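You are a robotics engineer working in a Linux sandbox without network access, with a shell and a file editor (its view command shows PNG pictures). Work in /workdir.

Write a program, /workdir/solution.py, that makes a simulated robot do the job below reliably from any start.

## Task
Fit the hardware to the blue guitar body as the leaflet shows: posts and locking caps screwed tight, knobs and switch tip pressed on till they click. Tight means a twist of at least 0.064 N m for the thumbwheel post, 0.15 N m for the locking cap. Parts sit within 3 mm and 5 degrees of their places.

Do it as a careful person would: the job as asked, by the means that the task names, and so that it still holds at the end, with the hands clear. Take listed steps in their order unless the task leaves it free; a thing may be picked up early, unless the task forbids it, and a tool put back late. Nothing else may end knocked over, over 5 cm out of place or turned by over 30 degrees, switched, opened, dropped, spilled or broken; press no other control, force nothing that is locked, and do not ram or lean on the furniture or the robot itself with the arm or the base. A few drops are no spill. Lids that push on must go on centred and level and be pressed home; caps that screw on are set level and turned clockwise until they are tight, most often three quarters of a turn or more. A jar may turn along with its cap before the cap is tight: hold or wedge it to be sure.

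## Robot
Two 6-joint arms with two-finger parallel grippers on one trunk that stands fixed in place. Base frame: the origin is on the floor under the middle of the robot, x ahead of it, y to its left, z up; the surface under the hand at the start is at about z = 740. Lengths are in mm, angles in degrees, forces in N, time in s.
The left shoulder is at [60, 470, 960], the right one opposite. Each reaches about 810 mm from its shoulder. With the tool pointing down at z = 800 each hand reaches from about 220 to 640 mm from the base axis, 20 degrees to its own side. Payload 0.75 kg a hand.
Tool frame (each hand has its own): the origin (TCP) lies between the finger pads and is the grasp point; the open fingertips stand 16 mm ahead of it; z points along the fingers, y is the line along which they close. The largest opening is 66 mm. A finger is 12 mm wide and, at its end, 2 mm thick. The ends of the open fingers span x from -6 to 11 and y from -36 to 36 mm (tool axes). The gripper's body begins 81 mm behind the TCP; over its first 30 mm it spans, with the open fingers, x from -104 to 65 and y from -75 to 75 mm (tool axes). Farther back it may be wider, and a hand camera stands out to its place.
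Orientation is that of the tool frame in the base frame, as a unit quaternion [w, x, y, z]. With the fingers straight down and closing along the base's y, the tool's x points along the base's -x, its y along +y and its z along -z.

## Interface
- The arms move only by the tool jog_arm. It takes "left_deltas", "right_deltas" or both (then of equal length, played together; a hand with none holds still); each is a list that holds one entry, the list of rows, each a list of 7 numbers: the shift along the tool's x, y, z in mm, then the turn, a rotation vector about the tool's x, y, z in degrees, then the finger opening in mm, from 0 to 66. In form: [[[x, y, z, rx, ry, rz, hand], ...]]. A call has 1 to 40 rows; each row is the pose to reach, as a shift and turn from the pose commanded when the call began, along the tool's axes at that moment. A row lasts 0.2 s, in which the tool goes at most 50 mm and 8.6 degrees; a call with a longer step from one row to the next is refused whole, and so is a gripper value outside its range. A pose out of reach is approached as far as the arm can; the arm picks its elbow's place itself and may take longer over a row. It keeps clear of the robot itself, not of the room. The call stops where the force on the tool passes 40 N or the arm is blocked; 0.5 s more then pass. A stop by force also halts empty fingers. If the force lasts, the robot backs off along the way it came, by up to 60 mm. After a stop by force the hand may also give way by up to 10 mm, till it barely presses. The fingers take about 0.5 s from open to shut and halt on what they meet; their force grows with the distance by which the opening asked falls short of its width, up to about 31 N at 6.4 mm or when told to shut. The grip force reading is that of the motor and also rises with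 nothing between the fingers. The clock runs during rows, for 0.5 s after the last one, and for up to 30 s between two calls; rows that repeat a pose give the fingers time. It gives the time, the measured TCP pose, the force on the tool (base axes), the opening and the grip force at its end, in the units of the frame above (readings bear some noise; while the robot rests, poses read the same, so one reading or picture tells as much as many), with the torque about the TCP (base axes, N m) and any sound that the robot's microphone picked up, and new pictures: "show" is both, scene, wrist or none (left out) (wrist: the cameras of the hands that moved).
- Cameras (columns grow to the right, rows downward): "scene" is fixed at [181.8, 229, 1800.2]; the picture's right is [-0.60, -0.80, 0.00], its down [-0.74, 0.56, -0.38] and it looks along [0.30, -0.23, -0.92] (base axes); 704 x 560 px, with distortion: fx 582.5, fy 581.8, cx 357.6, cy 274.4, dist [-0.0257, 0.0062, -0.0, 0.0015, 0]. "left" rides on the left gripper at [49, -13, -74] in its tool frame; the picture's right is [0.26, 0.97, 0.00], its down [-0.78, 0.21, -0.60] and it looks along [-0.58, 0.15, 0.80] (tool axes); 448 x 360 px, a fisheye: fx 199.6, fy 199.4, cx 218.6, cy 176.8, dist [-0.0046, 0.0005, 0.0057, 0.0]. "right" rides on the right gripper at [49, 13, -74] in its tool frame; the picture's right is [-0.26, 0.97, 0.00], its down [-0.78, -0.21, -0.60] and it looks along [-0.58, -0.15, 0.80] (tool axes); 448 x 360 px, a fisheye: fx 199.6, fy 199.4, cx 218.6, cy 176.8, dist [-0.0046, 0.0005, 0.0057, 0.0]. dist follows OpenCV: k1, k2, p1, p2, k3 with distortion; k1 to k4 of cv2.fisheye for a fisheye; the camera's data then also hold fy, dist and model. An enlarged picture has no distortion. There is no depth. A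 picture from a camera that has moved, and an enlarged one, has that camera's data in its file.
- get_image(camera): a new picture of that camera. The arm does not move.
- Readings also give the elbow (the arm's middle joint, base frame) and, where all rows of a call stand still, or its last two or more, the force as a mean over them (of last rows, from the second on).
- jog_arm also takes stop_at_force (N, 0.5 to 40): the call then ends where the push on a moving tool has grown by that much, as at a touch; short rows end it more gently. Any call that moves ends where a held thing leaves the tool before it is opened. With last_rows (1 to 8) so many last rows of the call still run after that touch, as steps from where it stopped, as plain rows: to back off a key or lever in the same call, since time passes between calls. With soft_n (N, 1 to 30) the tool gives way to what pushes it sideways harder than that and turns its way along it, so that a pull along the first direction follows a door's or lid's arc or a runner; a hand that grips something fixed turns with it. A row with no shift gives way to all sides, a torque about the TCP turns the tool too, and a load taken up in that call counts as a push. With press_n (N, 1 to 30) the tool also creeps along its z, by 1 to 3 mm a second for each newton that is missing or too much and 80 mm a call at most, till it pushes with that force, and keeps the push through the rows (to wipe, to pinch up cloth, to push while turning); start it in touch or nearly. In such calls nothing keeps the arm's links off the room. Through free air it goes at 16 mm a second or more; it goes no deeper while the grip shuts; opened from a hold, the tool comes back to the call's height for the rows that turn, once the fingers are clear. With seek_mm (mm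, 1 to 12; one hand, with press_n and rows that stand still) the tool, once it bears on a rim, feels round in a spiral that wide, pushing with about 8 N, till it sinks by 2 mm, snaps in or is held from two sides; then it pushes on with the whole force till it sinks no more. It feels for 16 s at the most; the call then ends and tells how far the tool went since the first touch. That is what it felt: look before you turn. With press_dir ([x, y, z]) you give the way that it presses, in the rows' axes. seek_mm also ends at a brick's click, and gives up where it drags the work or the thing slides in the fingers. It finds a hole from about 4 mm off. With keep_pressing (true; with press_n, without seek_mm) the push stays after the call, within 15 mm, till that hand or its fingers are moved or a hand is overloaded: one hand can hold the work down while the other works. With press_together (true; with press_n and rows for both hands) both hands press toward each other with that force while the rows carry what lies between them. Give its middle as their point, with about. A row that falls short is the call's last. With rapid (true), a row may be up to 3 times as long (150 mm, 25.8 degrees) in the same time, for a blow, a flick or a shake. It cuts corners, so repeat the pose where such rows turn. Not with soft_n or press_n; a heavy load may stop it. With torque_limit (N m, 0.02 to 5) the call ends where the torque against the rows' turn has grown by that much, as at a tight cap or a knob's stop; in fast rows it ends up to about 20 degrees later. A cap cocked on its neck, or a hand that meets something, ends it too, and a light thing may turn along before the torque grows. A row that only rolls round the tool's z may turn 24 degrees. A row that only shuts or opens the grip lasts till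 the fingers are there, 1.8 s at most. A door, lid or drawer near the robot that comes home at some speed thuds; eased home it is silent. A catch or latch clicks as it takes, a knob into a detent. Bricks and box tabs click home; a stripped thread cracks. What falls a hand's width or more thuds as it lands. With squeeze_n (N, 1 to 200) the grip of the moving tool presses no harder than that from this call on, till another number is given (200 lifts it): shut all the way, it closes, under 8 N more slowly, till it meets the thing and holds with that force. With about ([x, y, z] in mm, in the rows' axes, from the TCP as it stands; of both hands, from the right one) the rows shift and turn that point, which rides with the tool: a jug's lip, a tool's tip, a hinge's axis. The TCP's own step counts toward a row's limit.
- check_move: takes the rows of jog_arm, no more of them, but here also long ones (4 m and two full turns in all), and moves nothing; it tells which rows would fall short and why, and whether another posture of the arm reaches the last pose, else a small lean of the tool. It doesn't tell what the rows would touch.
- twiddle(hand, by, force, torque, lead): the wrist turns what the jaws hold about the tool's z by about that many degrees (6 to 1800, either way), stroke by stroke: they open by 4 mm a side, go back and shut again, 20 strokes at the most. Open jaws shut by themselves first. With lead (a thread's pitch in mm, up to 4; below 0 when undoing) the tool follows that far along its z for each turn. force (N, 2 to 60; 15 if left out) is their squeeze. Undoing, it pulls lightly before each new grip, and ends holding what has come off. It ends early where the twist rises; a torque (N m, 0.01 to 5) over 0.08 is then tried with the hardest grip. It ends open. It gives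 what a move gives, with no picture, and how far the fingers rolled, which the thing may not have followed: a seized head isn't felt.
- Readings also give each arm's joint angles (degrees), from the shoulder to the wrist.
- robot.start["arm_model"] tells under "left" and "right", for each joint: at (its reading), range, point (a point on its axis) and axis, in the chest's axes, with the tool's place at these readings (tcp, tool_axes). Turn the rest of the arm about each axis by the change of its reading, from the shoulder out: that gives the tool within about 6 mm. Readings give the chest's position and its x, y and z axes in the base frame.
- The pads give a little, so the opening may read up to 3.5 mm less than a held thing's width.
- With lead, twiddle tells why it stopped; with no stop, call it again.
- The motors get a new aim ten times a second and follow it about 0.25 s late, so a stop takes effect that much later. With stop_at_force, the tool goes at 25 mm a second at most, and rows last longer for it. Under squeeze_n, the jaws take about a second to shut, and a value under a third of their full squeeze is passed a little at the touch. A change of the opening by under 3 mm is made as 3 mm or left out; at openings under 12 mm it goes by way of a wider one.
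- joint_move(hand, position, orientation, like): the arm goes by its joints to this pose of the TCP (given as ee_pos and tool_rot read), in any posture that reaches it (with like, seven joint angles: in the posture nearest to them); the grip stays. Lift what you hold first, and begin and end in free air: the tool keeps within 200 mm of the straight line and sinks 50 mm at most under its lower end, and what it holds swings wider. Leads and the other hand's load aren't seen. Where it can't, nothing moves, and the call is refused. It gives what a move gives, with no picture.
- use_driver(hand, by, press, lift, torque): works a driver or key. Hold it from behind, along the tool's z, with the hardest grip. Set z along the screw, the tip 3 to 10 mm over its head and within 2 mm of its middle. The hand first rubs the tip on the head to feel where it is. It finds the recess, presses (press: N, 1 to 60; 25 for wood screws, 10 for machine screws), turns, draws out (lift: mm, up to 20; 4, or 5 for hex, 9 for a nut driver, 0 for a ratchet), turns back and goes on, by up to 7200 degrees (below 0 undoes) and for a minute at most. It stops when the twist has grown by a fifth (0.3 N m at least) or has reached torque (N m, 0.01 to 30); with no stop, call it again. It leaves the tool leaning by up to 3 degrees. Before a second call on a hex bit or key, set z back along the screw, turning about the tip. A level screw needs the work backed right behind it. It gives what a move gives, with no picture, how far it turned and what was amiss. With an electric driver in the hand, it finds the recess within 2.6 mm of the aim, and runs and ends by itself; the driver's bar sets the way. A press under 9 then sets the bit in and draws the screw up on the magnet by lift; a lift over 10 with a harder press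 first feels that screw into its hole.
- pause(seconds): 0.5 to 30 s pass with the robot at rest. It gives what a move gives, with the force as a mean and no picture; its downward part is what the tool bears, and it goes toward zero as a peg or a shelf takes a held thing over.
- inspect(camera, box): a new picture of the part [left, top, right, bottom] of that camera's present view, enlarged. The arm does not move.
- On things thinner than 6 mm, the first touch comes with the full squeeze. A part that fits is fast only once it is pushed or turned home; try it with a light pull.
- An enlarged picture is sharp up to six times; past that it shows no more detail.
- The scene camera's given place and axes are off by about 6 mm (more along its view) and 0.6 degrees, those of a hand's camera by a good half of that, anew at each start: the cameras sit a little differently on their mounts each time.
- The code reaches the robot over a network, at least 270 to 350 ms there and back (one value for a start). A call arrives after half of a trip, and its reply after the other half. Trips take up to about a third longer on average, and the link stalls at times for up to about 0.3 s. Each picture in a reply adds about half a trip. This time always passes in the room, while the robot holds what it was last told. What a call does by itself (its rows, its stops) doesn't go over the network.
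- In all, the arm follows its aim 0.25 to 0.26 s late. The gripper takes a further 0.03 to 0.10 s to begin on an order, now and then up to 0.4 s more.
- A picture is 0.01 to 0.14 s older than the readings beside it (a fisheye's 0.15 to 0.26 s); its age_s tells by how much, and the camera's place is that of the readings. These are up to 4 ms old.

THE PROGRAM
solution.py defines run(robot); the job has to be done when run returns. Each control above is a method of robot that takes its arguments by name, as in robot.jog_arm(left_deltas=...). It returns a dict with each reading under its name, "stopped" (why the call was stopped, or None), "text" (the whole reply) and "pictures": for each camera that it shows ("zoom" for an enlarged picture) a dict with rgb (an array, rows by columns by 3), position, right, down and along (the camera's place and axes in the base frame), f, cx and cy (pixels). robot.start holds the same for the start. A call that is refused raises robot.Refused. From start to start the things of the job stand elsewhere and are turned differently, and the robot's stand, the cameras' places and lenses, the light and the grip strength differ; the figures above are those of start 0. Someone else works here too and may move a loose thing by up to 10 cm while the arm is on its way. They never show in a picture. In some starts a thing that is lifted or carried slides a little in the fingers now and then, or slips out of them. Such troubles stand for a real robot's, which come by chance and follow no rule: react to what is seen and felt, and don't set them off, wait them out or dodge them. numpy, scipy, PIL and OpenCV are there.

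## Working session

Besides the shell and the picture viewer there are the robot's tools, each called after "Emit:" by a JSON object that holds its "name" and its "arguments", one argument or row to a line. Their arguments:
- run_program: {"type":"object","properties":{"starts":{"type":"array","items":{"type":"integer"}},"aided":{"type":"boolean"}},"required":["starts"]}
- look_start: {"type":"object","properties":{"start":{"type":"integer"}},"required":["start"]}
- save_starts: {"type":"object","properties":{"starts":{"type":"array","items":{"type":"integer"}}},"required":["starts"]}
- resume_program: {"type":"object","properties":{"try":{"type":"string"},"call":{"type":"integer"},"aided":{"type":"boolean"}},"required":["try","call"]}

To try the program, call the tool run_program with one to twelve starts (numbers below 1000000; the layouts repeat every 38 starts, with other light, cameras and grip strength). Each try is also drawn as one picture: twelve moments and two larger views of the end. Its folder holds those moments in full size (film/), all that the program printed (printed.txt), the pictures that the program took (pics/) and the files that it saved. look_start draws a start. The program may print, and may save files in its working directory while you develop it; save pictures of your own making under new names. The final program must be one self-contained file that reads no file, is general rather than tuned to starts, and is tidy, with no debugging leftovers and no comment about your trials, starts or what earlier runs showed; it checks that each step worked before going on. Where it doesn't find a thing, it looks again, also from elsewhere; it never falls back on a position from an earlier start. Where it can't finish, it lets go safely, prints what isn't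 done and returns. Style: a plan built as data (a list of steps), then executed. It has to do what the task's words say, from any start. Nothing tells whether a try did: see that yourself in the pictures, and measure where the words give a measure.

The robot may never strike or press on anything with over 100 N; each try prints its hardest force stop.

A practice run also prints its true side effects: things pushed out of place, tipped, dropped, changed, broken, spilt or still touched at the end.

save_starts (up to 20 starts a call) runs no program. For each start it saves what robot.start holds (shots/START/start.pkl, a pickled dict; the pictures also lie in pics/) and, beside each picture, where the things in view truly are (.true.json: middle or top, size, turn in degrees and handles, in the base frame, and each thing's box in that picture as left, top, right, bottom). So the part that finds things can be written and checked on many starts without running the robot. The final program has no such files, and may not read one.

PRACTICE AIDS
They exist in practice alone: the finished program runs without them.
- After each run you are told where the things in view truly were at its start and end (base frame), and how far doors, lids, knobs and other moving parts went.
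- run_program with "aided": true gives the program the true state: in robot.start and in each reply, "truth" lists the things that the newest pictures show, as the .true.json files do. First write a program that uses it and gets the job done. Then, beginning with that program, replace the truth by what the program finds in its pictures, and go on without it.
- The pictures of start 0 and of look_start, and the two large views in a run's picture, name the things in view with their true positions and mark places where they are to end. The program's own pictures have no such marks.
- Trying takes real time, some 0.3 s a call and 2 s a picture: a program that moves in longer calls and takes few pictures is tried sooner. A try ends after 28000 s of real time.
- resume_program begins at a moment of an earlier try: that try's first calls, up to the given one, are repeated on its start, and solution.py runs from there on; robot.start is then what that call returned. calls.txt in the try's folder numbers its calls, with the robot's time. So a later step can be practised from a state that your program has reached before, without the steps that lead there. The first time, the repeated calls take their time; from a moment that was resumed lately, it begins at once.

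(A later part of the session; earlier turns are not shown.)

```bash
cd /workdir; cat s/c_catalogue.py s/d_view.py
```

```text
# ----------------------------------------------------------------- catalogue

OUTLINE = np.array([
    (98.7, 177.8), (89.1, 183.2), (74.9, 189.2), (63.2, 192.7), (50.5, 195.3), (39.2, 196.8), (22.7, 197.6),
    (6.3, 197.1), (-4.2, 196.2), (-26.3, 192.0), (-66.3, 180.8), (-97.8, 173.1), (-105.5, 170.5), (-113.7, 166.3),
    (-121.0, 160.9), (-127.0, 154.7), (-133.2, 145.9), (-138.6, 133.8), (-142.1, 121.3), (-144.7, 109.4),
    (-146.6, 90.9), (-146.0, 73.8), (-144.9, 65.8), (-142.0, 51.5), (-136.0, 33.6), (-126.9, 16.0), (-112.5, -3.2),
    (-105.5, -14.8), (-99.8, -27.6), (-96.3, -40.2), (-95.3, -47.5), (-94.9, -56.9), (-96.1, -69.3), (-99.5, -81.8),
    (-108.5, -105.4), (-110.2, -113.8), (-111.6, -124.9), (-111.4, -137.4), (-109.4, -148.8), (-105.6, -157.3),
    (-100.6, -161.8), (-96.7, -163.1), (-91.1, -163.2), (-86.4, -162.0), (-81.3, -159.7), (-76.7, -156.2),
    (-72.5, -152.2), (-63.5, -138.5), (-59.0, -133.2), (-53.9, -130.4), (-48.6, -130.8), (-45.7, -132.5),
    (-41.6, -136.2), (-39.2, -139.7), (-36.8, -144.4), (-34.2, -155.7), (-33.8, -170.5), (-33.1, -177.7),
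    (-31.1, -183.6), (-27.8, -189.7), (-26.7, -183.3), (-27.1, -129.0), (-26.2, -125.4), (-24.2, -124.4),
    (-21.5, -124.2), (24.0, -124.2), (26.5, -125.5), (27.6, -128.0), (27.5, -180.8), (27.2, -185.8), (30.4, -186.8),
    (32.0, -184.6), (34.4, -179.9), (36.5, -164.8), (37.6, -161.1), (40.5, -158.4), (43.9, -158.1), (47.1, -159.3),
    (50.4, -160.9), (55.5, -166.9), (57.4, -170.8), (59.9, -177.1), (64.2, -195.8), (67.6, -201.7), (72.0, -206.2),
    (75.6, -207.9), (79.2, -208.9), (84.0, -209.0), (89.4, -208.0), (93.8, -206.0), (96.9, -203.8), (99.9, -200.7),
    (103.4, -196.5), (108.3, -184.2), (111.7, -169.1), (113.5, -151.7), (113.6, -133.3), (112.2, -116.4),
    (109.1, -98.9), (105.7, -86.9), (99.5, -69.7), (97.0, -60.1), (95.6, -48.7), (95.9, -37.9), (99.3, -24.5),
    (104.4, -12.7), (113.5, 2.2), (127.2, 20.8), (133.2, 32.2), (136.9, 41.0), (141.0, 53.4), (143.8, 65.3),
    (145.5, 77.7), (146.0, 92.3), (144.6, 106.5), (142.1, 118.7), (138.4, 130.7), (133.4, 142.4), (127.1, 152.7),
    (117.8, 163.4), (107.6, 172.0),])
MAT, TABLE = -44.0, -53.0
CAVITIES = [(0, 0), (0, -88)]
BUSHINGS = [(43, 44), (-43, 44)]
STUDS = [(43, 92), (-43, 92)]
POTS = [(-92, 18), (-108, 72), (-92, 128)]
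SWITCH = (78, -144)
POCKETS = (np.arange(6) - 2.5) * 10.5

BODY = Shape([], [np.c_[OUTLINE, np.zeros(len(OUTLINE))]] + [oblong(35.5, 19.5, 0, at) for at in CAVITIES], 4)
NECK_POCKET = block(28, 33, MAT, -16, (0, -157))
MAT_BOARD = block(169, 429, TABLE, MAT, (0, -4))
RACKS = [block(9, 84, MAT, -39.6, (-125, 321)), block(6, 40, MAT, -30, (-14.8, -283.6)),
         lathe((1.5, MAT), (1.5, -35.5), at=(-134.5, -257), sides=8)]
BUSHING = Shape([], [circle(6.5, 0.15), circle(2.7, 0.15)], 0.7)
STUD = Shape([lathe((7, 0), (7, 2)), lathe((2.8, 2), (2.8, 21.8), (2.2, 22.6))])
POT = Shape([lathe((2.9, 2.8), (2.9, 14.6), (2.2, 15.4))], spacing=0.7)
LEVER = Shape([lathe((16, 0), (16, 0.8)), lathe((1.7, 4), (1.7, 15))])


GOLD, LIGHT, DARK = range(3)


class Kind:
    """A sort of part. Its origin is the middle of its underside, and x runs along it.

    paint: the colours that show on it, each with its patch; a mirroring face has none.
    rests: the turns from upright in which it can lie.
    grips: for each way to pinch it, the closing axis, the width, and the half length and heights of the faces.
    """

    def __init__(self, name, solids, paint, rests, grips, outlines=(), pieces=None):
        self.name, self.grips, self.pieces = name, grips, pieces or solids
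        self.paint = paint if isinstance(paint, list) else [(paint, piece) for piece in self.pieces]
        self.corners = np.vstack(self.pieces)
        self.middle = Z * self.corners[:, 2].max() / 2
        self.radius = norm(self.corners - self.middle, axis=1).max()
        self.round = grips[0][2] == 0
        self.shape = Shape(solids, outlines, max(self.radius / 20, 0.5))
        self.rests = [turn(rest) for rest in rests]

    def resting(self, rest, heading, at, level):
        """Its pose when it lies on a level with its middle over a point."""
        rotation = turn(Z * heading) @ rest
        return pose(np.r_[at[:2] - (rotation @ self.middle)[:2], level - (self.corners @ rotation[2]).min()], rotation)

    def headings(self, rest, step):
        """The headings, a step apart, at which it looks different."""
        standing = abs(rest[2, 2]) > 0.99
        return [0] if standing and self.round else np.arange(0, 180 if standing else 360, step)


def pickup(name, colour):
    body = block(34.2, 18.9, 0.9, 23.3, radius=7)
    bobbins = [block(35, 9.45, 23.3, 26.1, (0, y), 9.44) for y in (9.45, -9.45)]
    poles = [circle(2.35, 26.9, ((k - 2.5) * 10.1, y), 12) for k in range(6) for y in (9.45, -9.45)]
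    return Kind(name, [block(35, 19, 0, 0.9), body] + bobbins, [(DARK, body)] + [(colour, b) for b in bobbins],
                [0 * Y], [(Y, 38, 25, 14, 26)], poles)


RING_BARS = [(4.7, 23.5, (x, 0)) for x in (40.3, -40.3)] + [(45, 2, (0, y)) for y in (21.5, -21.5)]
KNOB_BODY = lathe((11, 0), (11, 14), (9.5, 16))

BLACK_PICKUP, CREAM_PICKUP = pickup('black pickup', DARK), pickup('cream pickup', LIGHT)
RING = Kind('pickup ring', [block(45, 23.5, 0, 7, radius=3)], [(LIGHT, oblong(a, b, 7, at)) for a, b, at in RING_BARS],
            [0 * Y], [(Y, 47, 40, 0, 7)], [oblong(35.6, 19.55, 7)], [block(a, b, 0, 7, at) for a, b, at in RING_BARS])
POST = Kind('thumbwheel post',
            [lathe((2.4, 0), (2.4, 9)), lathe((11, 9), (11, 15)), lathe((2, 15), (2, 25.5), (1.3, 27))],
            LIGHT, [90 * Y, 47 * Y, 131 * Y], [(Y, 22, 0, 9, 15)])
BRIDGE = Kind('bridge', [block(51, 7.9, 0, 5.7, radius=6.9), block(34.5, 8, 5.7, 11.8, radius=1)],
              [(LIGHT, oblong(7, 7.9, 5.7, (x, 0), 4)) for x in (44, -44)] + [(LIGHT, oblong(34.5, 8, 11.8))],
              [0 * Y], [(Y, 16, 33, 0, 12)],
              [oblong(4.25, 3.4, 11.8, (x, 0)) for x in POCKETS] + [circle(2.5, 5.7, (x, 0), 16) for x in (43, -43)])
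SADDLE = Kind('saddle', [np.vstack([block(4, 3, 0, 11.1), oblong(3.8, 0.6, 14)])], GOLD,
              [0 * Y, 90 * X, 90 * Y], [(Y, 6, 4, 0, 11), (X, 8, 3, 0, 12)])
TAILPIECE = Kind('tailpiece', [block(53, 8.8, 0, 12.8, radius=7.9)], [(LIGHT, oblong(53, 8.8, 12.8, radius=7.9))],
                 [0 * Y], [(Y, 18, 42, 0, 12)], [circle(3.9, 12.8, (x, 0), 16) for x in (43, -43)])
CAP = Kind('locking cap', [lathe((10, 0), (10, 10.5), (8.7, 12))], GOLD,
           [0 * Y, 90 * Y, 180 * Y], [(Y, 20, 0, 0, 10.5)], [circle(3.3, 0, sides=16)[::-1]])
KNOB = Kind('knob', [KNOB_BODY], [(DARK, KNOB_BODY), (LIGHT, circle(7.5, 16.1))],
            [0 * Y, 90 * Y, 180 * Y], [(Y, 22, 0, 0, 14)], [circle(7.5, 16.1), circle(3.5, 0, sides=16)[::-1]])
TIP = Kind('switch tip', [lathe((3.7, 0), (4.7, 13), (3.3, 18))], GOLD,
           [86 * Y, 0 * Y, 180 * Y], [(Y, 9, 0, 2, 15)], [circle(2.3, 0, sides=16)[::-1]])
KINDS = [BLACK_PICKUP, CREAM_PICKUP, RING, POST, BRIDGE, SADDLE, TAILPIECE, CAP, KNOB, TIP]

# -------------------------------------------------------------------- vision

Fit = namedtuple('Fit', 'pose score information seen')
Edges = namedtuple('Edges', 'points pixels normals slopes weights outward')


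class View:
    """A picture, the pose of its camera, and the shapes that stand in the way."""

    def __init__(self, picture, camera, screens=(), tint=0.0):
        self.rgb, self.camera, self.screens, self.tint = picture['rgb'], camera, list(screens), tint
        self.focal = np.array([picture['f'], picture.get('fy', picture['f'])])
        self.centre = np.array([picture['cx'], picture['cy']])
        self.fisheye = picture.get('model') == 'fisheye'
        self.bend = np.r_[picture['dist'][::-1], 1] if self.fisheye else None
        self.size = np.array(self.rgb.shape[1::-1])
        self.use(self.rgb)

    def use(self, image):
        """Take the edges from this image."""
        image = cv2.GaussianBlur(np.atleast_3d(image).astype(np.float32), (0, 0), 0.8)
        self.slope = [cv2.Sobel(image, cv2.CV_32F, *axis, scale=1 / 8) for axis in ((1, 0), (0, 1))]
        self.grain = 1.5 + 3 * np.median(norm(np.dstack(self.slope), axis=2))

    @property
    def eye(self):
        return self.camera[:3, 3]

    def project(self, points):
        local = apply(inverse(self.camera), points)
        side, ahead = local[..., :2], local[..., 2:]
        if self.fisheye:
            angle = np.arctan2(norm(side, axis=-1, keepdims=True), ahead)
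            return unit(side) * angle * np.polyval(self.bend, angle ** 2) * self.focal + self.centre
        return side / np.maximum(ahead, 1e-3) * self.focal + self.centre

    def rays(self, pixels):
        side = (np.asarray(pixels, float) - self.centre) / self.focal
        ahead = np.ones_like(side[..., :1])
        if self.fisheye:
            angle = spread = norm(side, axis=-1, keepdims=True)
            for _ in range(4):
                angle = spread / np.polyval(self.bend, angle ** 2)
            side, ahead = unit(side) * np.sin(angle), np.cos(angle)
        return unit(np.concatenate([side, ahead], axis=-1)) @ self.camera[:3, :3].T

    def on_level(self, pixels, z):
        rays = self.rays(pixels)
        return self.eye + rays * (z - self.eye[2]) / np.minimum(rays[..., 2:], -1e-3)

    def sample(self, image, points):
        """The values of an image of this view at the points."""
        columns, rows = np.clip(self.project(points) + 0.5, 0, self.size - 1).astype(int).T
        return image[rows, columns]

    def shows(self, points, border=3):
        """Which of the points lie in the picture with nothing in front of them."""
        pixels = self.project(points)
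        shown = ((pixels > border) & (pixels < self.size - 1 - border)).all(axis=1)
        if self.fisheye:
            shown &= norm(pixels - self.centre, axis=1) < 1.05 * self.focal[0]
        for shape, place, margin in self.screens:
            back = inverse(place)
            shown[shown] = ~shape.hides(apply(back, points[shown]), apply(back, self.eye), margin)
        return shown

    def edges_of(self, shape, place):
        """Where the shape's edges would lie in the picture, and how they move with it."""
        seen, silhouette = shape.visible_edges(apply(inverse(place), self.eye))
        points = apply(place, shape.points[seen])
        shown = self.shows(points)
        seen, points = seen[shown], points[shown]
        pixels, *shifted = self.project(points + 0.01 * np.eye(4, 3, -1)[:, None])
        rates = np.stack(shifted - pixels, axis=-1) / 0.01
        steps = np.einsum('nij,nj->ni', rates, shape.steps[seen] @ place[:3, :3].T)
        normals = unit(steps[:, ::-1] * [1, -1])
        slopes = np.einsum('ni,nij->nj', normals, rates)
        outward = np.sign((slopes * ((shape.left + shape.right)[seen] @ place[:3, :3].T)).sum(axis=1))
        return Edges(points, pixels, normals, slopes, np.minimum(norm(steps, axis=1) / 4, 1),
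                     outward * silhouette[shown])

    def edges_near(self, edges, reach):
        """The offsets and strengths of the picture's edges across each expected one."""
        offsets = np.arange(-np.ceil(reach) - 1, np.ceil(reach) + 2)
        where = (edges.pixels[:, None] + offsets[:, None] * edges.normals[:, None]).astype(np.float32)
        dx, dy = (np.atleast_3d(cv2.remap(slope, where, None, cv2.INTER_LINEAR)) for slope in self.slope)
        nx, ny = edges.normals.T[:, :, None, None]
        across, along = norm(dx * nx + dy * ny, axis=2), norm(dx * ny - dy * nx, axis=2)
        before, here, after = across[:, :-2], across[:, 1:-1], across[:, 2:]
        peak = (here > before) & (here >= after)
        clean = (np.maximum(here - along[:, 1:-1], 0) / self.grain) ** 2
        shift = 0.5 * (before - after) / np.minimum(before - 2 * here + after, -1e-6)
        return offsets[1:-1] + shift * peak, peak * clean / (1 + clean)


def fit(views, shape, start, spread, reach, expected=None):
    """The pose near the start at which the shape's edges match the pictures best.

    spread: the standard deviations (or covariance) of the pose about the expected one.
    reach: how many pixels off the edges may be at the start.
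    """
    expected = start if expected is None else expected
    prior = np.eye(7) / 0.4 ** 2        # the seventh unknown: how far blur widens the silhouette
    prior[:6, :6] = np.linalg.inv(np.diag(np.square(spread)) if np.ndim(spread) == 1 else spread)
    place, bloom = start, 0.0
    while True:
        reach = max(reach, 3)
        sampled = [(view, view.edges_of(shape, place)) for view in views]
        sampled = [(edges, *view.edges_near(edges, reach)) for view, edges in sampled if len(edges.points)]
        if not sampled:
            return Fit(place, 0.0, np.zeros((6, 6)), 0.0)
        edges = Edges(*map(np.concatenate, zip(*[sample[0] for sample in sampled])))
        offsets, strengths = (np.vstack([sample[k] for sample in sampled]) for k in (1, 2))
        rates = np.c_[edges.slopes, np.radians(np.cross(edges.points - place[:3, 3], edges.slopes)), edges.outward]
        pull = prior @ np.r_[change_to(expected, place), 0]
        change = np.r_[np.zeros(6), bloom]
        for width in np.geomspace(reach / 2.2, reach / 4.5, 5):
            match = strengths * np.exp(-0.5 * ((offsets - (rates @ change)[:, None]) / width) ** 2)
            share = match / (match.sum(axis=1, keepdims=True) + 0.15) * edges.weights[:, None] / width ** 2
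            information = rates.T @ (rates * share.sum(axis=1, keepdims=True))
            change = np.linalg.solve(information + prior, rates.T @ (share * offsets).sum(axis=1) + pull)
        place, bloom = moved(place, change[:6]), change[6]
        if reach == 3:
            break
        reach /= 1.7
    match = strengths * np.exp(-0.5 * (offsets - (rates @ change)[:, None]) ** 2)
    information = information[:6, :6] - np.outer(*[information[6, :6]] * 2) / (information + prior)[6, 6]
    return Fit(place, np.average(match.max(axis=1), weights=edges.weights), information, edges.weights.sum())
```

```bash
cd /workdir; cat s/e_bench.py s/e_find.py
```

```text
# --------------------------------------------------------------------- bench

class Relief:
    """Heights over the bench, on a grid of millimetres."""

    CORNER, SIZE = np.array([-380, -620]), (860, 1240)

    def __init__(self, heights):
        self.heights = np.array(np.broadcast_to(heights, self.SIZE), np.float32)

    def add(self, points, top=None, convex=True):
        """Raise the cells under a solid to its top."""
        cells = np.round(points[:, 1::-1] - self.CORNER[::-1]).astype(np.int32)
        low, high = np.maximum(cells.min(axis=0), 0), np.maximum(cells.max(axis=0) + 1, 0)
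        patch = self.heights[low[1]:high[1], low[0]:high[0]]
        if patch.size:
            mask = np.zeros(patch.shape, np.uint8)
            cv2.fillPoly(mask, [(cv2.convexHull(cells) if convex else cells) - low], 1)
            np.maximum(patch, points[:, 2].max() if top is None else top, out=patch, where=mask > 0)

    def at(self, points):
        cells = (np.asarray(points)[..., :2] - self.CORNER + 0.5).astype(np.intp)
        return self.heights[cells[..., 0].clip(0, self.SIZE[0] - 1), cells[..., 1].clip(0, self.SIZE[1] - 1)]

    def widened(self, margin):
        return Relief(cv2.dilate(self.heights, cv2.getStructuringElement(cv2.MORPH_ELLIPSE, (2 * margin + 1,) * 2)))


GROUND = Relief(TABLE)
for solid in [MAT_BOARD, NECK_POCKET] + RACKS:
    GROUND.add(solid)
GROUND.add(OUTLINE, 0, convex=False)
BODY_AREA = Relief(np.where(GROUND.heights > -20, 0, TABLE)).widened(3)
BODY_FACE = Relief(np.where(GROUND.heights == 0, 0, 1))
for at in CAVITIES:
    BODY_FACE.add(oblong(35.5, 19.5, 1, at))
BODY_FACE = BODY_FACE.widened(3)
SCATTER = 1.5 * np.array([X, -X, Y, -Y])
TABLE_TOP = oblong(275, 560, TABLE, (55, -10))
LEAFLET = np.array([(x, y, TABLE + z) for x, z in ((0, 0), (145, 260), (170, 0)) for y in (-212, 212)])
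LEAFLET_SHAPE = Shape([LEAFLET], spacing=100)
FITTINGS = ([lathe((7, 0), (7, 2), at=at, sides=12) for at in BUSHINGS + STUDS + POTS]
            + [lathe((3, 0), (3, 22.6), at=at, sides=8) for at in STUDS]
            + [lathe((3, 0), (3, 15.4), at=at, sides=8) for at in POTS]
            + [lathe((16, 0), (16, 1), at=SWITCH), lathe((7, 0), (7, 4), at=SWITCH), lathe((2, 0), (2, 15), at=SWITCH)])


def ramp(values, start, end):
    return np.clip((values - start) / (end - start), 0, 1)


def colour_classes(rgb, tint):
    """How far each pixel looks gold, light grey or dark. The mat and the table share one tint."""
    red, green, blue = cv2.split(cv2.GaussianBlur(rgb.astype(np.float32), (0, 0), 0.8) + 10)
    cool = np.log(blue / red) - tint - 0.1 * ramp(red, 160, 265)
    grey = ramp(cool, 0.08, 0.24) * ramp(np.log(blue / red), 0.45, 0.25)
    yellow = ramp(cool, -0.05, -0.2) * ramp(np.log(blue / green), -0.35, -0.6) * ramp(red, 55, 80)
    gold = np.maximum.reduce([ramp(cool, -0.25, -0.45) * ramp(red, 55, 80), yellow, 0.5 * ramp(blue, 235, 255)])
    dark = np.maximum(grey * ramp(green, 130, 90), ramp(np.maximum(red, blue), 60, 45))
    return np.dstack([gold, grey * ramp(green, 70, 110), dark]).astype(np.float32)


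def tint_of(views):
    """The ratio of blue to red in which a camera shows the mat."""
    points = np.mgrid[-160:160:8, -420:420:8, MAT:MAT + 1].reshape(3, -1).T
    points = points[GROUND.widened(30).at(points) == MAT]
    colours = np.vstack([view.sample(view.rgb, points[view.shows(points)]) for view in views]) + 10.0
    return np.median(np.log(colours[:, 2] / colours[:, 0]))


def best_match(scores, spots, weights, headings):
    """The pose at which a pattern of weighted spots collects most from scores(points) on the table."""
    step, half = 3, 250
    cells = np.mgrid[-half:half, -half:half].transpose(1, 2, 0) * step
    image = scores(cells).astype(np.float32)
    reach = int(norm(spots, axis=1).max() / step) + 1
    results = []
    for heading in headings:
        pattern = np.zeros((2 * reach + 1,) * 2, np.float32)
        np.add.at(pattern, tuple((np.round(spots @ turn(Z * heading)[:2, :2].T / step).astype(int) + reach).T), weights)
        _, score, _, (column, row) = cv2.minMaxLoc(cv2.filter2D(image, -1, pattern, borderType=cv2.BORDER_CONSTANT))
        results.append((score / abs(weights).sum(), heading, *cells[row, column]))
    score, heading, x, y = max(results)
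    return pose((x, y, 0), turn(Z * heading)), score


def find_body(view):
    """The rough pose of the blue body in a picture, and how well it matches."""
    def scores(cells):
        points = np.c_[cells.reshape(-1, 2), np.zeros(cells.size // 2)]
        colours = view.sample(view.rgb, points)
        return ((2 * blueness(colours) - 1) * (colours.max(axis=1) > 70) * view.shows(points)).reshape(cells.shape[:2])
    spots = np.mgrid[-150:150:3, -210:210:3].reshape(2, -1).T
    spots = spots[GROUND.at(spots) == 0]
    return best_match(scores, spots, np.ones(len(spots)), range(-12, 13, 4))


def blueness(rgb):
    rgb = rgb.astype(np.float32)
    return np.clip((rgb[..., 2] - rgb[..., 0] - 8) / (rgb[..., 2] + 20) * 5, 0, 1)


def find_leaflet(views):
    """The leaflet's pose: where the bare table ends behind the mat."""
    def scores(cells):
        points = np.c_[cells.reshape(-1, 2), np.full(cells.size // 2, TABLE)]
        behind = np.flatnonzero((points[:, 0] > 172) & (points[:, 0] < 420) & (abs(points[:, 1]) < 420))
        bare, paper = np.zeros((2, len(points)))
        for view in views:
            shown = behind[view.shows(points[behind]) & (GROUND.at(view.on_level(view.project(points[behind]), 0)) < 0)]
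            red, green, blue = view.sample(view.rgb, points[shown]).T + 10.0
            cool = np.log(blue / red) - view.tint
            bare[shown] += (abs(cool - 0.05) < 0.15) & (green > 100)
            paper[shown] += (cool > 0.25) & (green > 100)
        return np.where(bare > 0.3 * paper, -1, np.sign(paper)).reshape(cells.shape[:2])
    spots = np.mgrid[-18:60:3, -234:235:3].reshape(2, -1).T
    inside = (spots[:, 0] >= 0) & (abs(spots[:, 1]) <= 210)
    rim = (spots[:, 0] < 18) | (abs(spots[:, 1]) > 186)
    return best_match(scores, spots[rim], np.where(inside, 1.0, -1.0)[rim], np.arange(-21, 22, 1.5))


# ------------------------------------------------------------- finding parts

Found = namedtuple('Found', 'kind pose score level')      # level: whether it lies squarely on level ground
UNSEEN = 0.35       # what a hidden pixel counts for as any colour


def middle_of(part):
    return apply(part.pose, part.kind.middle)


def outline_in(view, points):
    """The outline of a convex solid in a picture, cut off behind the camera."""
    points = points[(points - view.eye) @ view.camera[:3, 2] > 5]
    return cv2.convexHull(np.clip(view.project(points), -1e4, 1e4).astype(np.int32)) if len(points) else None


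def classify(view, known=()):
    """Give a view its colour classes, and mark the pixels where a loose part could show."""
    view.classes = colour_classes(view.rgb, view.tint)
    pixels = np.mgrid[:view.size[1]:4, :view.size[0]:4][::-1].reshape(2, -1).T + 1.5
    points = view.on_level(pixels, TABLE)
    free = (abs(points[:, :2] - TABLE_TOP[:, :2].mean(axis=0)) < np.ptp(TABLE_TOP[:, :2], axis=0) / 2).all(axis=1)
    free[free] = view.shows(points[free], -5)
    on_body = np.array([BODY_AREA.at(view.on_level(pixels, z)) == 0 for z in np.linspace(MAT, 0, 6)])
    top = view.on_level(pixels, 0)
    free &= ~on_body.any(axis=0)
    free[on_body[-1]] = view.shows(top[on_body[-1]], -5) & (BODY_FACE.at(top[on_body[-1]]) == 0)
    view.free = cv2.resize(free.reshape(view.size[::-1] // 4).astype(np.uint8), tuple(view.size), interpolation=0)
    hide(view, known)


def hide(view, solids, margin=1.5):
    """Mark the pixels that known solids explain."""
    for points in solids:
        outline = outline_in(view, points)
        if outline is not None:
            cv2.fillConvexPoly(view.free, outline, 0)
            cv2.polylines(view.free, [outline], True, 0, int(2 * margin * scale_at(view, points.mean(axis=0))) + 1)


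def scale_at(view, point):
    """Pixels to the millimetre."""
    return view.focal[0] / norm(point - view.eye)


class Window:
    """A square of a view's colour classes around a point, as seen face on."""

    def __init__(self, view, centre, half, cell):
        self.eye, self.centre, self.cell, self.half = view.eye, centre, cell, int(half / cell) + 1
        self.ahead = unit(centre - view.eye)
        right = unit(np.cross(self.ahead, view.camera[:3, 1]))
        self.axes = np.array([right, np.cross(self.ahead, right)])
        cells = np.mgrid[-self.half:self.half + 1, -self.half:self.half + 1][::-1].transpose(1, 2, 0)
        where = view.project(centre + cells * cell @ self.axes).astype(np.float32)
        blur = max(cell * scale_at(view, centre) / 2, 0.3)
        free = cv2.remap(view.free.astype(np.float32), where, None, cv2.INTER_LINEAR)[..., None]
        classes = cv2.remap(cv2.GaussianBlur(view.classes, (0, 0), blur), where, None, cv2.INTER_LINEAR)
        self.classes = classes * free + UNSEEN * (1 - free)

    def pattern(self, kind, place, half):
        """Weights that favour the kind's colours on it, and none of them around it."""
        def fill(image, points, value):
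            sight = apply(place, points) - self.eye
            cells = sight @ self.axes.T * (norm(self.centre - self.eye) / self.cell / (sight @ self.ahead))[:, None]
            cv2.fillConvexPoly(image, cv2.convexHull(((cells + half) * 16).astype(np.int32)), value, shift=4)
        shape, paint = np.zeros((2, 2 * half + 1, 2 * half + 1), np.uint8)
        for piece in kind.pieces:
            fill(shape, piece, 1)
        above = apply(inverse(place), self.eye)[2]
        for colour, patch in kind.paint:
            if patch is kind.paint[0][1] or above > patch[:, 2].min() or len(kind.paint) != 2:
                fill(paint, patch, colour + 1)
        inside = paint[..., None] == np.arange(1, 4)
        around = (cv2.dilate(shape, np.ones((5, 5), np.uint8)) > shape)[..., None] & inside.any(axis=(0, 1))
        weights = inside / np.maximum(inside.sum(axis=(0, 1)), 1) * np.sqrt(inside.sum(axis=(0, 1)))
        return (weights / max(weights.sum(), 1) - around / max(around.any(axis=2).sum(), 1)).astype(np.float32)


def colour_score(kind, place, view):
    """How well a view's colours bear out a part at this pose, from 0 to 1."""
    window = Window(view, apply(place, kind.middle), 1.2 * kind.radius, kind.radius / 24)
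    return (window.pattern(kind, place, window.half) * window.classes).sum()


def levels_under(kind, place):
    """The lowest and highest ground near a part, and the ground under its middle."""
    heights = GROUND.at(apply(place, kind.shape.points * [1.05, 1.05, 1]) + SCATTER[:, None])
    return heights.min(), heights.max(), GROUND.at(apply(place, kind.middle))


def guesses(kind, view, pixel, reach, rests, count):
    """The resting poses near a line of sight whose silhouettes match the colours best."""
    level = next((z for z in (0, MAT) if GROUND.at(view.on_level(pixel, z + kind.middle[2])) >= z), TABLE)
    centre = view.on_level(pixel, level + kind.middle[2])
    cell = kind.radius / (24 if kind.radius > 30 else 14)
    half = int(kind.radius / cell) + 4
    window = Window(view, centre, (half + 1) * cell + reach, cell)
    results = []
    for rest in rests:
        best = []
        for heading in kind.headings(rest, 6 if kind.radius > 30 else 15):
            place = kind.resting(rest, heading, centre, level)
            scores = cv2.matchTemplate(window.classes, window.pattern(kind, place, half), cv2.TM_CCORR)
            _, score, _, cells = cv2.minMaxLoc(scores)
            shift = (np.array(cells) + half - window.half) * cell @ window.axes
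            best.append((score, heading, pose(shift - window.ahead * shift[2] / window.ahead[2]) @ place))
        peaks = [this for last, this, following in zip(best[-1:] + best, best, best[1:] + best[:1])
                 if this[0] >= max(last[0], following[0])]
        results += [(score, place) for score, _, place in peaks]
    results.sort(key=lambda result: -result[0])
    return [place for score, place in results[:count] if score > max(0.2, results[0][0] - 0.25)]


def slid(place, view, rise):
    """A pose moved along the line of sight until it is higher by the rise."""
    sight = place[:3, 3] - view.eye
    return pose(sight * rise / sight[2]) @ place


def refine(kind, guess, views):
    """The part as it lies near a guessed resting pose: squarely on one level, or tilted at a step."""
    def lowest(place):
        return apply(place, kind.corners)[:, 2].min()

    def result(found, level):
        colours = np.mean([colour_score(kind, found.pose, view) for view in views])
        return Found(kind, found.pose, (found.score + colours) / 2, level)

    reach = np.clip(0.15 * kind.radius * scale_at(views[0], guess[:3, 3]), 3, 12)
    low, high, _ = levels_under(kind, guess)
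    results = []
    for level in {low, high, GROUND.at(guess[:3, 3])}:
        start = slid(guess, views[0], level - lowest(guess))
        if level in levels_under(kind, start):
            found = fit(views, kind.shape, start, [4, 4, 0.3, 0.3, 0.3, 10], reach)
            results.append(result(found, len(set(levels_under(kind, found.pose))) == 1 or lies_flat(kind, found.pose)))
    if high > low:
        found = fit(views, kind.shape, slid(guess, views[0], (low + high) / 2 - lowest(guess)), [4, 4, 4, 12, 12, 10], reach)
        start = slid(found.pose, views[0], min(levels_under(kind, found.pose)) - lowest(found.pose))
        tilted = result(fit(views, kind.shape, start, [2, 2, 1, 5, 5, 5], reach / 2), False)
        results.append(tilted._replace(score=tilted.score - 0.02))
    return max(results, key=lambda found: found.score, default=Found(kind, guess, 0, False))


def lies_flat(kind, place):
    """Whether a part that overhangs a step is borne by the level under its middle."""
    level = apply(place, kind.corners)[:, 2].min()
    return (abs(GROUND.at(apply(place, kind.middle) + 2 * SCATTER) - level) < 1).all() and \
        levels_under(kind, place)[1] < level + 1


def search(kind, views, pixel, reach, rests=None):
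    """The best match for a kind of part around a pixel of the first view."""
    results = []
    for guess in guesses(kind, views[0], pixel, reach, rests or kind.rests, 4):
        corners = apply(guess, kind.corners[::4])
        others = [view for view in views[1:] if view.shows(corners).mean() > 0.8]
        others.sort(key=lambda view: -scale_at(view, guess[:3, 3]))
        results.append(refine(kind, guess, views[:1] + others[:2]))
    return max(results, key=lambda found: found.score, default=Found(kind, np.eye(4), 0, False))


def patches(view):
    """The unexplained coloured patches of a view: their middle pixels, sizes, main colours and wholeness."""
    strong = ((view.classes.max(axis=2) > 0.55) & (view.free > 0)).astype(np.uint8)
    count, labels, boxes, _ = cv2.connectedComponentsWithStats(cv2.morphologyEx(strong, cv2.MORPH_CLOSE, np.ones((5, 5))))
    cut = set(labels[cv2.erode(view.free, np.ones((5, 5)), borderValue=0) == 0])
    for label in range(1, count):
        left, top, width, height, area = boxes[label]
        pixel = np.array([left + width / 2, top + height / 2])
        scale = scale_at(view, view.on_level(pixel, MAT))
        if area > max(14 * scale ** 2, 10):
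            yield pixel, max(width, height) / scale, view.classes[labels == label].mean(axis=0), label not in cut


def find_parts(views, large):
    """The large or the small parts that explain the first view's patches. They are then marked as explained."""
    view, parts = views[0], []
    for pixel, size, colours, whole in sorted(patches(view), key=lambda patch: -patch[1]):
        for _ in range(3):
            kinds = [kind for kind in KINDS if (kind.radius > 30) == large and size > 0.7 * kind.radius
                     and max(colours[colour] for colour, _ in kind.paint) > 0.5 * colours.max()]
            matches = [search(kind, views, pixel, max(size - kind.radius, kind.radius) / 2) for kind in kinds]
            best = max(matches, key=lambda found: found.score, default=None)
            if best is None or best.score < 0.45 or view.shows(apply(best.pose, best.kind.corners)).mean() < 0.85:
                break
            parts.append(best)
            for other in views:
                hide(other, [apply(best.pose, piece) for piece in best.kind.pieces])
            if size < 2.6 * best.kind.radius:
                break
    return parts
```

```bash
cd /workdir; cat s/f_kinematics.py s/g_hand.py
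```

```text
# ---------------------------------------------------------------- kinematics

SIDES = {'left': -1, 'right': 1}
JOINT_AXES = np.array([Z, Y, Y, Z, Y, Z])
LINKS = np.array([[0, 0, 0], [59.55, 0, 300], [0, 0, 300], [0, 0, 0], [0, 0, 0], [0, 0, 199.74]])
JOINT_RANGE = np.array([[-150, -95, 20, -160, 12, -168], [150, 66, 168, 160, 120, 168]])
LONGEST_SPAN = 592
MOUNTS = {'left': pose((48.63, -12.85, -73.8), turn((-31.18, -23.96, 72.45))),
          'right': pose((48.63, 12.85, -73.8), turn((-25.72, -33.37, 100.82)))}


def chain(joints):
    """The joints' axes and origins and the tool's pose, seen from the shoulder."""
    rotation, place, axes, origins = np.eye(3), np.zeros(3), [], []
    for angle, axis, link in zip(joints, JOINT_AXES, LINKS):
        axes.append(rotation @ axis)
        origins.append(place)
        rotation = rotation @ turn(axis * angle)
        place = place + rotation @ link
    return np.array(axes), np.array(origins), pose(place, rotation)


def forward(joints):
    return chain(joints)[2]


def span_of(tools):
    """How far the wrist is from the shoulder."""
    return norm(tools[..., :3, 3] - LINKS[5, 2] * tools[..., :3, 2], axis=-1)


def backward(tools):
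    """The joint angles for tool poses seen from the shoulder; NaN beyond the arm's reach."""
    wrist = tools[..., :3, 3] - LINKS[5, 2] * tools[..., :3, 2]
    upper, lower, span = norm(LINKS[1]), norm(LINKS[2]), span_of(tools)
    span = np.where((span > 10) & (span < upper + lower), span, np.nan)
    crank = np.arctan2(LINKS[1, 0], LINKS[1, 2])
    waist = np.arctan2(wrist[..., 1], wrist[..., 0])
    shoulder = np.arccos(wrist[..., 2] / span) - np.arccos((upper ** 2 + span ** 2 - lower ** 2) / (2 * upper * span))
    elbow = np.arccos((span ** 2 - upper ** 2 - lower ** 2) / (2 * upper * lower))
    cos, sin, cos_pitch, sin_pitch = np.cos(waist), np.sin(waist), np.cos(shoulder + elbow), np.sin(shoulder + elbow)
    forearm = np.stack([cos * cos_pitch, sin * cos_pitch, -sin_pitch, -sin, cos, 0 * cos,
                        cos * sin_pitch, sin * sin_pitch, cos_pitch], axis=-1).reshape(*cos.shape, 3, 3)
    rest = np.moveaxis(forearm @ tools[..., :3, :3], (-2, -1), (0, 1))
    return np.degrees(np.stack([waist, shoulder - crank, elbow + crank, np.arctan2(rest[1, 2], rest[0, 2]),
                                np.arccos(rest[2, 2].clip(-1, 1)), np.arctan2(rest[2, 1], -rest[2, 0])], axis=-1))


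def jacobian(joints):
    """The tool's shift and turn for one degree of each joint."""
    axes, origins, tool = chain(joints)
    return np.vstack([np.radians(np.cross(axes, tool[:3, 3] - origins)).T, axes.T])


def weight_on(joints):
    """Gravity's torque about each joint, roughly in N m."""
    axes, origins, tool = chain(joints)
    centres = np.array([0.65 * origins[2], (origins[2] + origins[3]) / 2, apply(tool, (-15, 0, -110))])
    carried = np.array([[1, 1, 1], [1, 1, 1], [0, 1, 1], [0, 0, 1], [0, 0, 1], [0, 0, 1]])
    levers = carried @ centres - carried.sum(axis=1, keepdims=True) * origins
    return (axes[:, 1] * levers[:, 0] - axes[:, 0] * levers[:, 1]) / 100


class Calibration:
    """Where a hand and its camera truly are, as learnt from pictures of known shapes."""

    SHIFT, OFFSET, FLEX, MOUNT = slice(0, 3), slice(3, 9), slice(9, 15), slice(15, 21)
    SPREAD = np.r_[70, 70, 4, 2, 0.7, 0.8, 3, 3, 3, 1e-3, 0.05, 0.1, 0.3, 0.3, 0.3, 3.5, 3.5, 4, 0.3, 0.3, 0.3]
    PLAY = np.r_[0.35, 0.35, 0.35, 0.1, 0.1, 0.1]

    def __init__(self, side, shoulder):
        self.side, self.nominal = side, shoulder
        self.errors, self.sightings = np.zeros(len(self.SPREAD)), []
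        self.covariance = np.diag(self.SPREAD ** 2)

    @property
    def shoulder(self):
        return pose(self.errors[self.SHIFT]) @ self.nominal

    @property
    def mount(self):
        return moved(MOUNTS[self.side], self.errors[self.MOUNT])

    def bend(self, joints):
        return self.errors[self.OFFSET] + self.errors[self.FLEX] * weight_on(joints)

    def tool(self, joints):
        return self.shoulder @ forward(joints + self.bend(joints))

    def camera(self, joints):
        return self.tool(joints) @ self.mount

    def joints(self, tool):
        """The joint readings at which the tool truly has this pose."""
        true = backward(inverse(self.shoulder) @ tool)
        return true if np.isnan(true[0]) else true - self.bend(true - self.errors[self.OFFSET])

    def strain(self, tools):
        """The rough joint readings for many tool poses, and how awkward each pose is; infinite out of reach."""
        tools = inverse(self.shoulder) @ tools
        joints, span = backward(tools) - self.errors[self.OFFSET], span_of(tools)
        room = np.minimum(joints - JOINT_RANGE[0], JOINT_RANGE[1] - joints).min(axis=-1)
        return joints, np.where((room > 0) & (span < LONGEST_SPAN), ramp(span, 560, 600) ** 2 + ramp(room, 15, 0), np.inf)

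    def note(self, joints, seen, information):
        """Add a shape's pose as the camera saw it: the body's, or with no joints the fingers'."""
        self.sightings.append((joints, seen, information))

    def misfits(self, errors):
        self.errors = errors
        rows = [errors / self.SPREAD]
        for joints, seen, information in self.sightings:
            camera = self.mount if joints is None else self.camera(joints)
            rows.append(information @ change_to(np.eye(4), camera @ seen))
        return np.concatenate(rows)

    def solve(self):
        result = least_squares(self.misfits, self.errors, x_scale=self.SPREAD, loss='soft_l1', f_scale=2, max_nfev=12)
        self.errors, self.covariance = result.x, np.linalg.inv(result.jac.T @ result.jac)

    def weigh(self, found, eye, play):
        """The weights for a fit's misfit, allowing for the play of the arm."""
        lever = np.eye(6)
        lever[:3, 3:] = np.radians(np.cross(np.eye(3), -eye)).T
        covariance = np.linalg.inv(found.information / 4 + np.eye(6) * 1e-4) + lever @ np.diag(play ** 2) @ lever.T
        return np.linalg.cholesky(np.linalg.inv(covariance)).T



# ---------------------------------------------------------------------- hands

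PINCH = np.array([3.4, 0.5, 14.75])        # the middle between the fingertips, in the tool's frame
FINGER_SECTIONS = np.array([(16, -1.8, 8.5, 0, 2), (-9, -9.2, 17.2, 1.7, 12.8), (-34, -19, 24.5, 3, 22),
                            (-75, -30, 30, 3, 45)])      # z, then the spans in x and y
FINGER = np.array([(x, y, z - 16 + PINCH[2]) for z in (16, 13, 10, 6, 1, -4, -10, -17, -25, -34, -50, -70)
                   for section in [[np.interp(-z, -FINGER_SECTIONS[:, 0], side) for side in FINGER_SECTIONS.T]]
                   for x in np.linspace(*section[1:3], 3 if z > 8 else 5) for y in section[3:]])
HOUSING = np.array([(x, y, z) for x in (-42, -6, 30) for y in range(-75, 76, 25) for z in (-72, -103)]
                   + [(x, y, z) for x, z in ((-70, -100), (-100, -92), (-118, -118), (-76, -140)) for y in (-21, 0, 21)]
                   + [(x, y, z) for x, z in ((47, -67), (63, -80), (60, -105)) for y in (-26, -9, 9, 26)]
                   + [(x, y, z) for x in (-35, 35) for y in (-42, 42) for z in (-140, -185, -230)], float)


def finger_points(opening):
    """Points on both fingers, in the tool's frame."""
    return np.vstack([(FINGER + Y * opening / 2) * [1, side, 1] + Y * PINCH[1] for side in (1, -1)])


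def gripper_shape(opening):
    points = finger_points(opening).reshape(2, -1, 3)
    return Shape([*points, block(45, 90, -110, -75, (-10, 0))], spacing=50)


def fingertips(opening):
    """The ends of the fingers as their camera sees them."""
    end = np.array([(-1.8, 0, 0), (8.5, 0, 0), (-1.3, 2, 0), (8, 2, 0),
                    (-9.2, 1.7, -25), (17.2, 1.7, -25), (-9.2, 12.8, -25), (13, 12.8, -25)]) + Y * opening / 2
    shape = Shape([end * [1, side, 1] + PINCH * [0, 1, 1] for side in (1, -1)], spacing=1.5)
    shape.sharp &= shape.points[:, 2] > PINCH[2] - 24.5
    return shape


def pointing(heading, lean):
    """A tool's turn: fingers down and their camera toward the heading's back, then leaned toward the heading."""
    return turn(Z * heading) @ turn(Y * (180 - lean))


def paced(waypoints, speed=1.0):
    """Joint angles a row apart along straight joint moves through the waypoints, eased in and out."""
    dense = np.vstack([waypoints[:1]] + [np.linspace(a, b, int(abs(b - a).max() / 3) + 2)[1:]
                                         for a, b in zip(waypoints, waypoints[1:])])
    tools = [forward(joints) for joints in dense]
    steps = [max(norm(change[:3]) / 42, norm(change[3:]) / 7.5, 1e-6) for change in map(change_to, tools[1:], tools)]
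    progress = np.r_[0, np.cumsum(steps)] / speed
    count = int(progress[-1] + min(2.2, 0.9 + 3 * np.sqrt(progress[-1])))
    pace = np.minimum(np.minimum(np.arange(count) + 1, np.arange(count, 0, -1)), 2.5) if count else np.ones(1)
    return np.array([np.interp(np.cumsum(pace) / pace.sum() * progress[-1], progress, angles) for angles in dense.T]).T


class Hand:
    """One arm with its gripper and camera. It leads each joint by that joint's sag and friction."""

    HOME = pose((250, 0, 60), pointing(0, 0))
    STIFFNESS = np.radians([43, 265, 227, 10.4, 37, 10.4])     # N m for a degree

    def __init__(self, robot, side):
        sign = SIDES[side]
        self.robot, self.side, self.fold = robot, side, np.array([sign, 1, 1, sign, 1, sign])
        self.base = np.array([60, -470 * sign, 960])
        self.model = Calibration(side, pose(self.base - (490, -70, 793)))
        self.lead = np.array([[0, 0, -0.1, 0, -0.1, 0], [0.1, 0.8, 0.38, 0.16, 0.16, 0.16]]).T     # sag, friction
        self.doubt = np.array([np.diag([0.2, 0.3 * friction]) ** 2 for friction in self.lead[:, 1]])
        self.opening, self.tint, self.lens_shifts = 66.0, 0.0, []
        self.lens = View(robot.start['pictures'][side], np.eye(4))
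        self.read(robot.start)
        self.aim = None

    def read(self, reply):
        """Take in a reply's readings. The joint angles are rounded, so the tool's pose refines them."""
        self.reply = reply
        joints = np.array(reply[f'{self.side}_joint angles'])[[0, 1, 3, 4, 5, 6]] * self.fold
        tool = pose(reply[f'{self.side}_ee_pos'] - self.base,
                    Rotation.from_quat(np.roll(reply[f'{self.side}_tool_rot'], -1)).as_matrix())
        self.joints = joints + np.linalg.lstsq(np.vstack([jacobian(joints), 1.4 * np.eye(6)]),
                                               np.r_[change_to(tool, forward(joints)), np.zeros(6)], rcond=None)[0]
        self.width = reply[f'{self.side}_grip_width']
        if self.side in reply.get('pictures', {}):
            read_camera = self.camera_in(reply['pictures'][self.side]) @ inverse(MOUNTS[self.side])
            self.lens_shifts.append(read_camera[:3, 3] - forward(self.joints)[:3, 3])

    @property
    def tool(self):
        return self.model.tool(self.joints)

    def camera_in(self, picture):
        u, _, vt = np.linalg.svd(np.array([picture['right'], picture['down'], picture['along']]).T)
        return pose(picture['position'] - self.base, u @ vt)

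    def view_of(self, picture, screens):
        """A view from this hand's camera; the picture's data also tell where the arm was."""
        read_tool = pose(-np.median(self.lens_shifts, axis=0)) @ self.camera_in(picture) @ inverse(MOUNTS[self.side])
        self.joints = backward(read_tool)
        fingers = gripper_shape(self.width), self.tool, 0.5 if self.opening < self.width else 2
        view = View(picture, self.model.camera(self.joints), [fingers, *screens], self.tint)
        view.joints = self.joints
        return view

    def zoom(self, points, screens=()):
        """An enlarged view that takes in the points."""
        self.lens.camera = self.model.camera(self.joints)
        pixels = self.lens.project(points)
        half = np.clip(np.ptp(pixels, axis=0).max() / 2, 30, 150)
        middle = np.clip((pixels.min(axis=0) + pixels.max(axis=0)) / 2, half, self.lens.size - half)
        box = [int(round(value)) for value in (*(middle - half), *(middle + half))]
        return self.view_of(self.robot.inspect(camera=self.side, box=box)['pictures']['zoom'], screens)

    def resume(self):
        """Tell the arm its pose outright, since rows count from the pose that it was last told."""
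        self.aim = self.joints + self.offset(self.joints, 0)
        tool = forward(self.aim)
        self.read(self.robot.joint_move(
            hand=self.side, position=(tool[:3, 3] + self.base).tolist(),
            orientation=np.roll(Rotation.from_matrix(tool[:3, :3]).as_quat(), 1).tolist()))

    def offset(self, joints, sense):
        """How far the aim has to lead the joints while they move in the given senses."""
        return self.lead[:, 0] - Y[[0, 1, 0, 0, 0, 0]] * 0.15 * (weight_on(joints)[1] - 6.5) + sense * self.lead[:, 1]

    def send(self, aims, opening=None, **options):
        """Give the motors a row for each aim. Tells whether the rows ran to their end."""
        self.opening = self.opening if opening is None else float(np.clip(opening, 0, 66))
        tools = [forward(self.aim)]
        for last, aim in zip([self.aim, *aims], aims):
            change = change_to(forward(aim), tools[-1])
            count = int(max(norm(change[:3]) / 48, norm(change[3:]) / 8.3)) + 1
            tools += [forward(between) for between in np.linspace(last, aim, count + 1)[1:]]
        for first in range(0, len(tools) - 1, 40):
            steps = inverse(tools[first]) @ np.array(tools[first + 1:first + 41])
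            rows = [[*step[:3, 3].tolist(), *turn_of(step).tolist(), self.opening] for step in steps]
            extra = options if first + 41 >= len(tools) else {}
            self.read(self.robot.jog_arm(**{f'{self.side}_deltas': [rows]}, **extra))
            if self.reply['stopped']:
                self.resume()
                return False
        self.aim = aims[-1]
        return True

    def move(self, *waypoints, speed=1.0, free=True, **options):
        """Go through joint waypoints. What a move in free air falls short by teaches the lead."""
        if self.aim is None:
            self.resume()
        start, goal = self.joints, waypoints[-1]
        path, aims, sense = paced(np.array([start, *waypoints]), speed), [], np.zeros(6)
        marks = start
        for joints in path:
            moving = abs(joints - marks) > 0.02
            sense, marks = np.where(moving, np.sign(joints - marks), sense), np.where(moving, joints, marks)
            aims.append(joints + self.offset(joints, sense))
        aims += aims[-1:] * 2 + [goal + self.offset(goal, 0)]
        completed = self.send(aims, **options)
        if completed and free:
            self.learn(goal - self.joints, sense, goal - start)
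        return completed

    def learn(self, shortfall, sense, travel):
        for joint in np.flatnonzero(sense):
            doubt, part = self.doubt[joint], np.array([1, sense[joint]])
            doubt += np.diag([0.02 + 0.002 * abs(travel[joint]), 0.003 + 0.0005 * abs(travel[joint])]) ** 2
            gain = doubt @ part / (part @ doubt @ part + 0.06 ** 2)
            self.lead[joint] += gain * np.clip(shortfall[joint], -0.6, 0.6)
            doubt -= np.outer(gain, part @ doubt)

    def grip(self, opening, **options):
        """Open or shut the fingers where they are."""
        return self.send([self.aim], opening, **options)

    def line_to(self, tool, step=12):
        """The joint waypoints of a straight move."""
        start = self.tool
        change = change_to(tool, start)
        count = int(norm(change[:3]) / step) + 1
        return [self.within_reach(moved(start, change * (k + 1) / count)) for k in range(count)]

    def within_reach(self, tool):
        """The joints for a tool pose, drawn in toward the shoulder if the arm is too short for it."""
        for _ in range(100):
            if span_of(inverse(self.model.shoulder) @ tool) < LONGEST_SPAN + 6:
                break
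            tool = pose(2 * unit(self.model.shoulder[:3, 3] - apply(tool, -LINKS[5])) * [1, 1, 0]) @ tool
        return self.model.joints(tool)

    def settle(self, tool, point=PINCH, within=(0.5, 0.5, 0.8), tries=4):
        """Bring a point of the tool's frame to where it is at a tool pose. The wrist makes up the last bit."""
        for _ in range(tries):
            error = apply(tool, point) - apply(self.tool, point)
            turned = change_to(tool, self.tool)[3:]
            if (abs(error) < within).all() and norm(turned) < 1.2:
                return True
            rates = jacobian(self.joints)
            rates[:3] += np.radians(np.cross(rates[3:].T, self.tool[:3, :3] @ point)).T
            weights = np.r_[1 / np.array(within), 1.2, 1.2, 1.2]
            for joints in ([3, 4, 5], [1, 3, 4, 5], [0, 3, 4, 5], [0, 1, 3, 4, 5], range(6)):
                step = np.zeros(6)
                step[joints] = np.linalg.lstsq(rates[:, joints] * weights[:, None], np.r_[error, turned] * weights, rcond=None)[0]
                if (abs(np.r_[error, turned] - rates @ step) * weights < 0.7).all():
                    break
            self.move(self.joints + step)
        return False
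```

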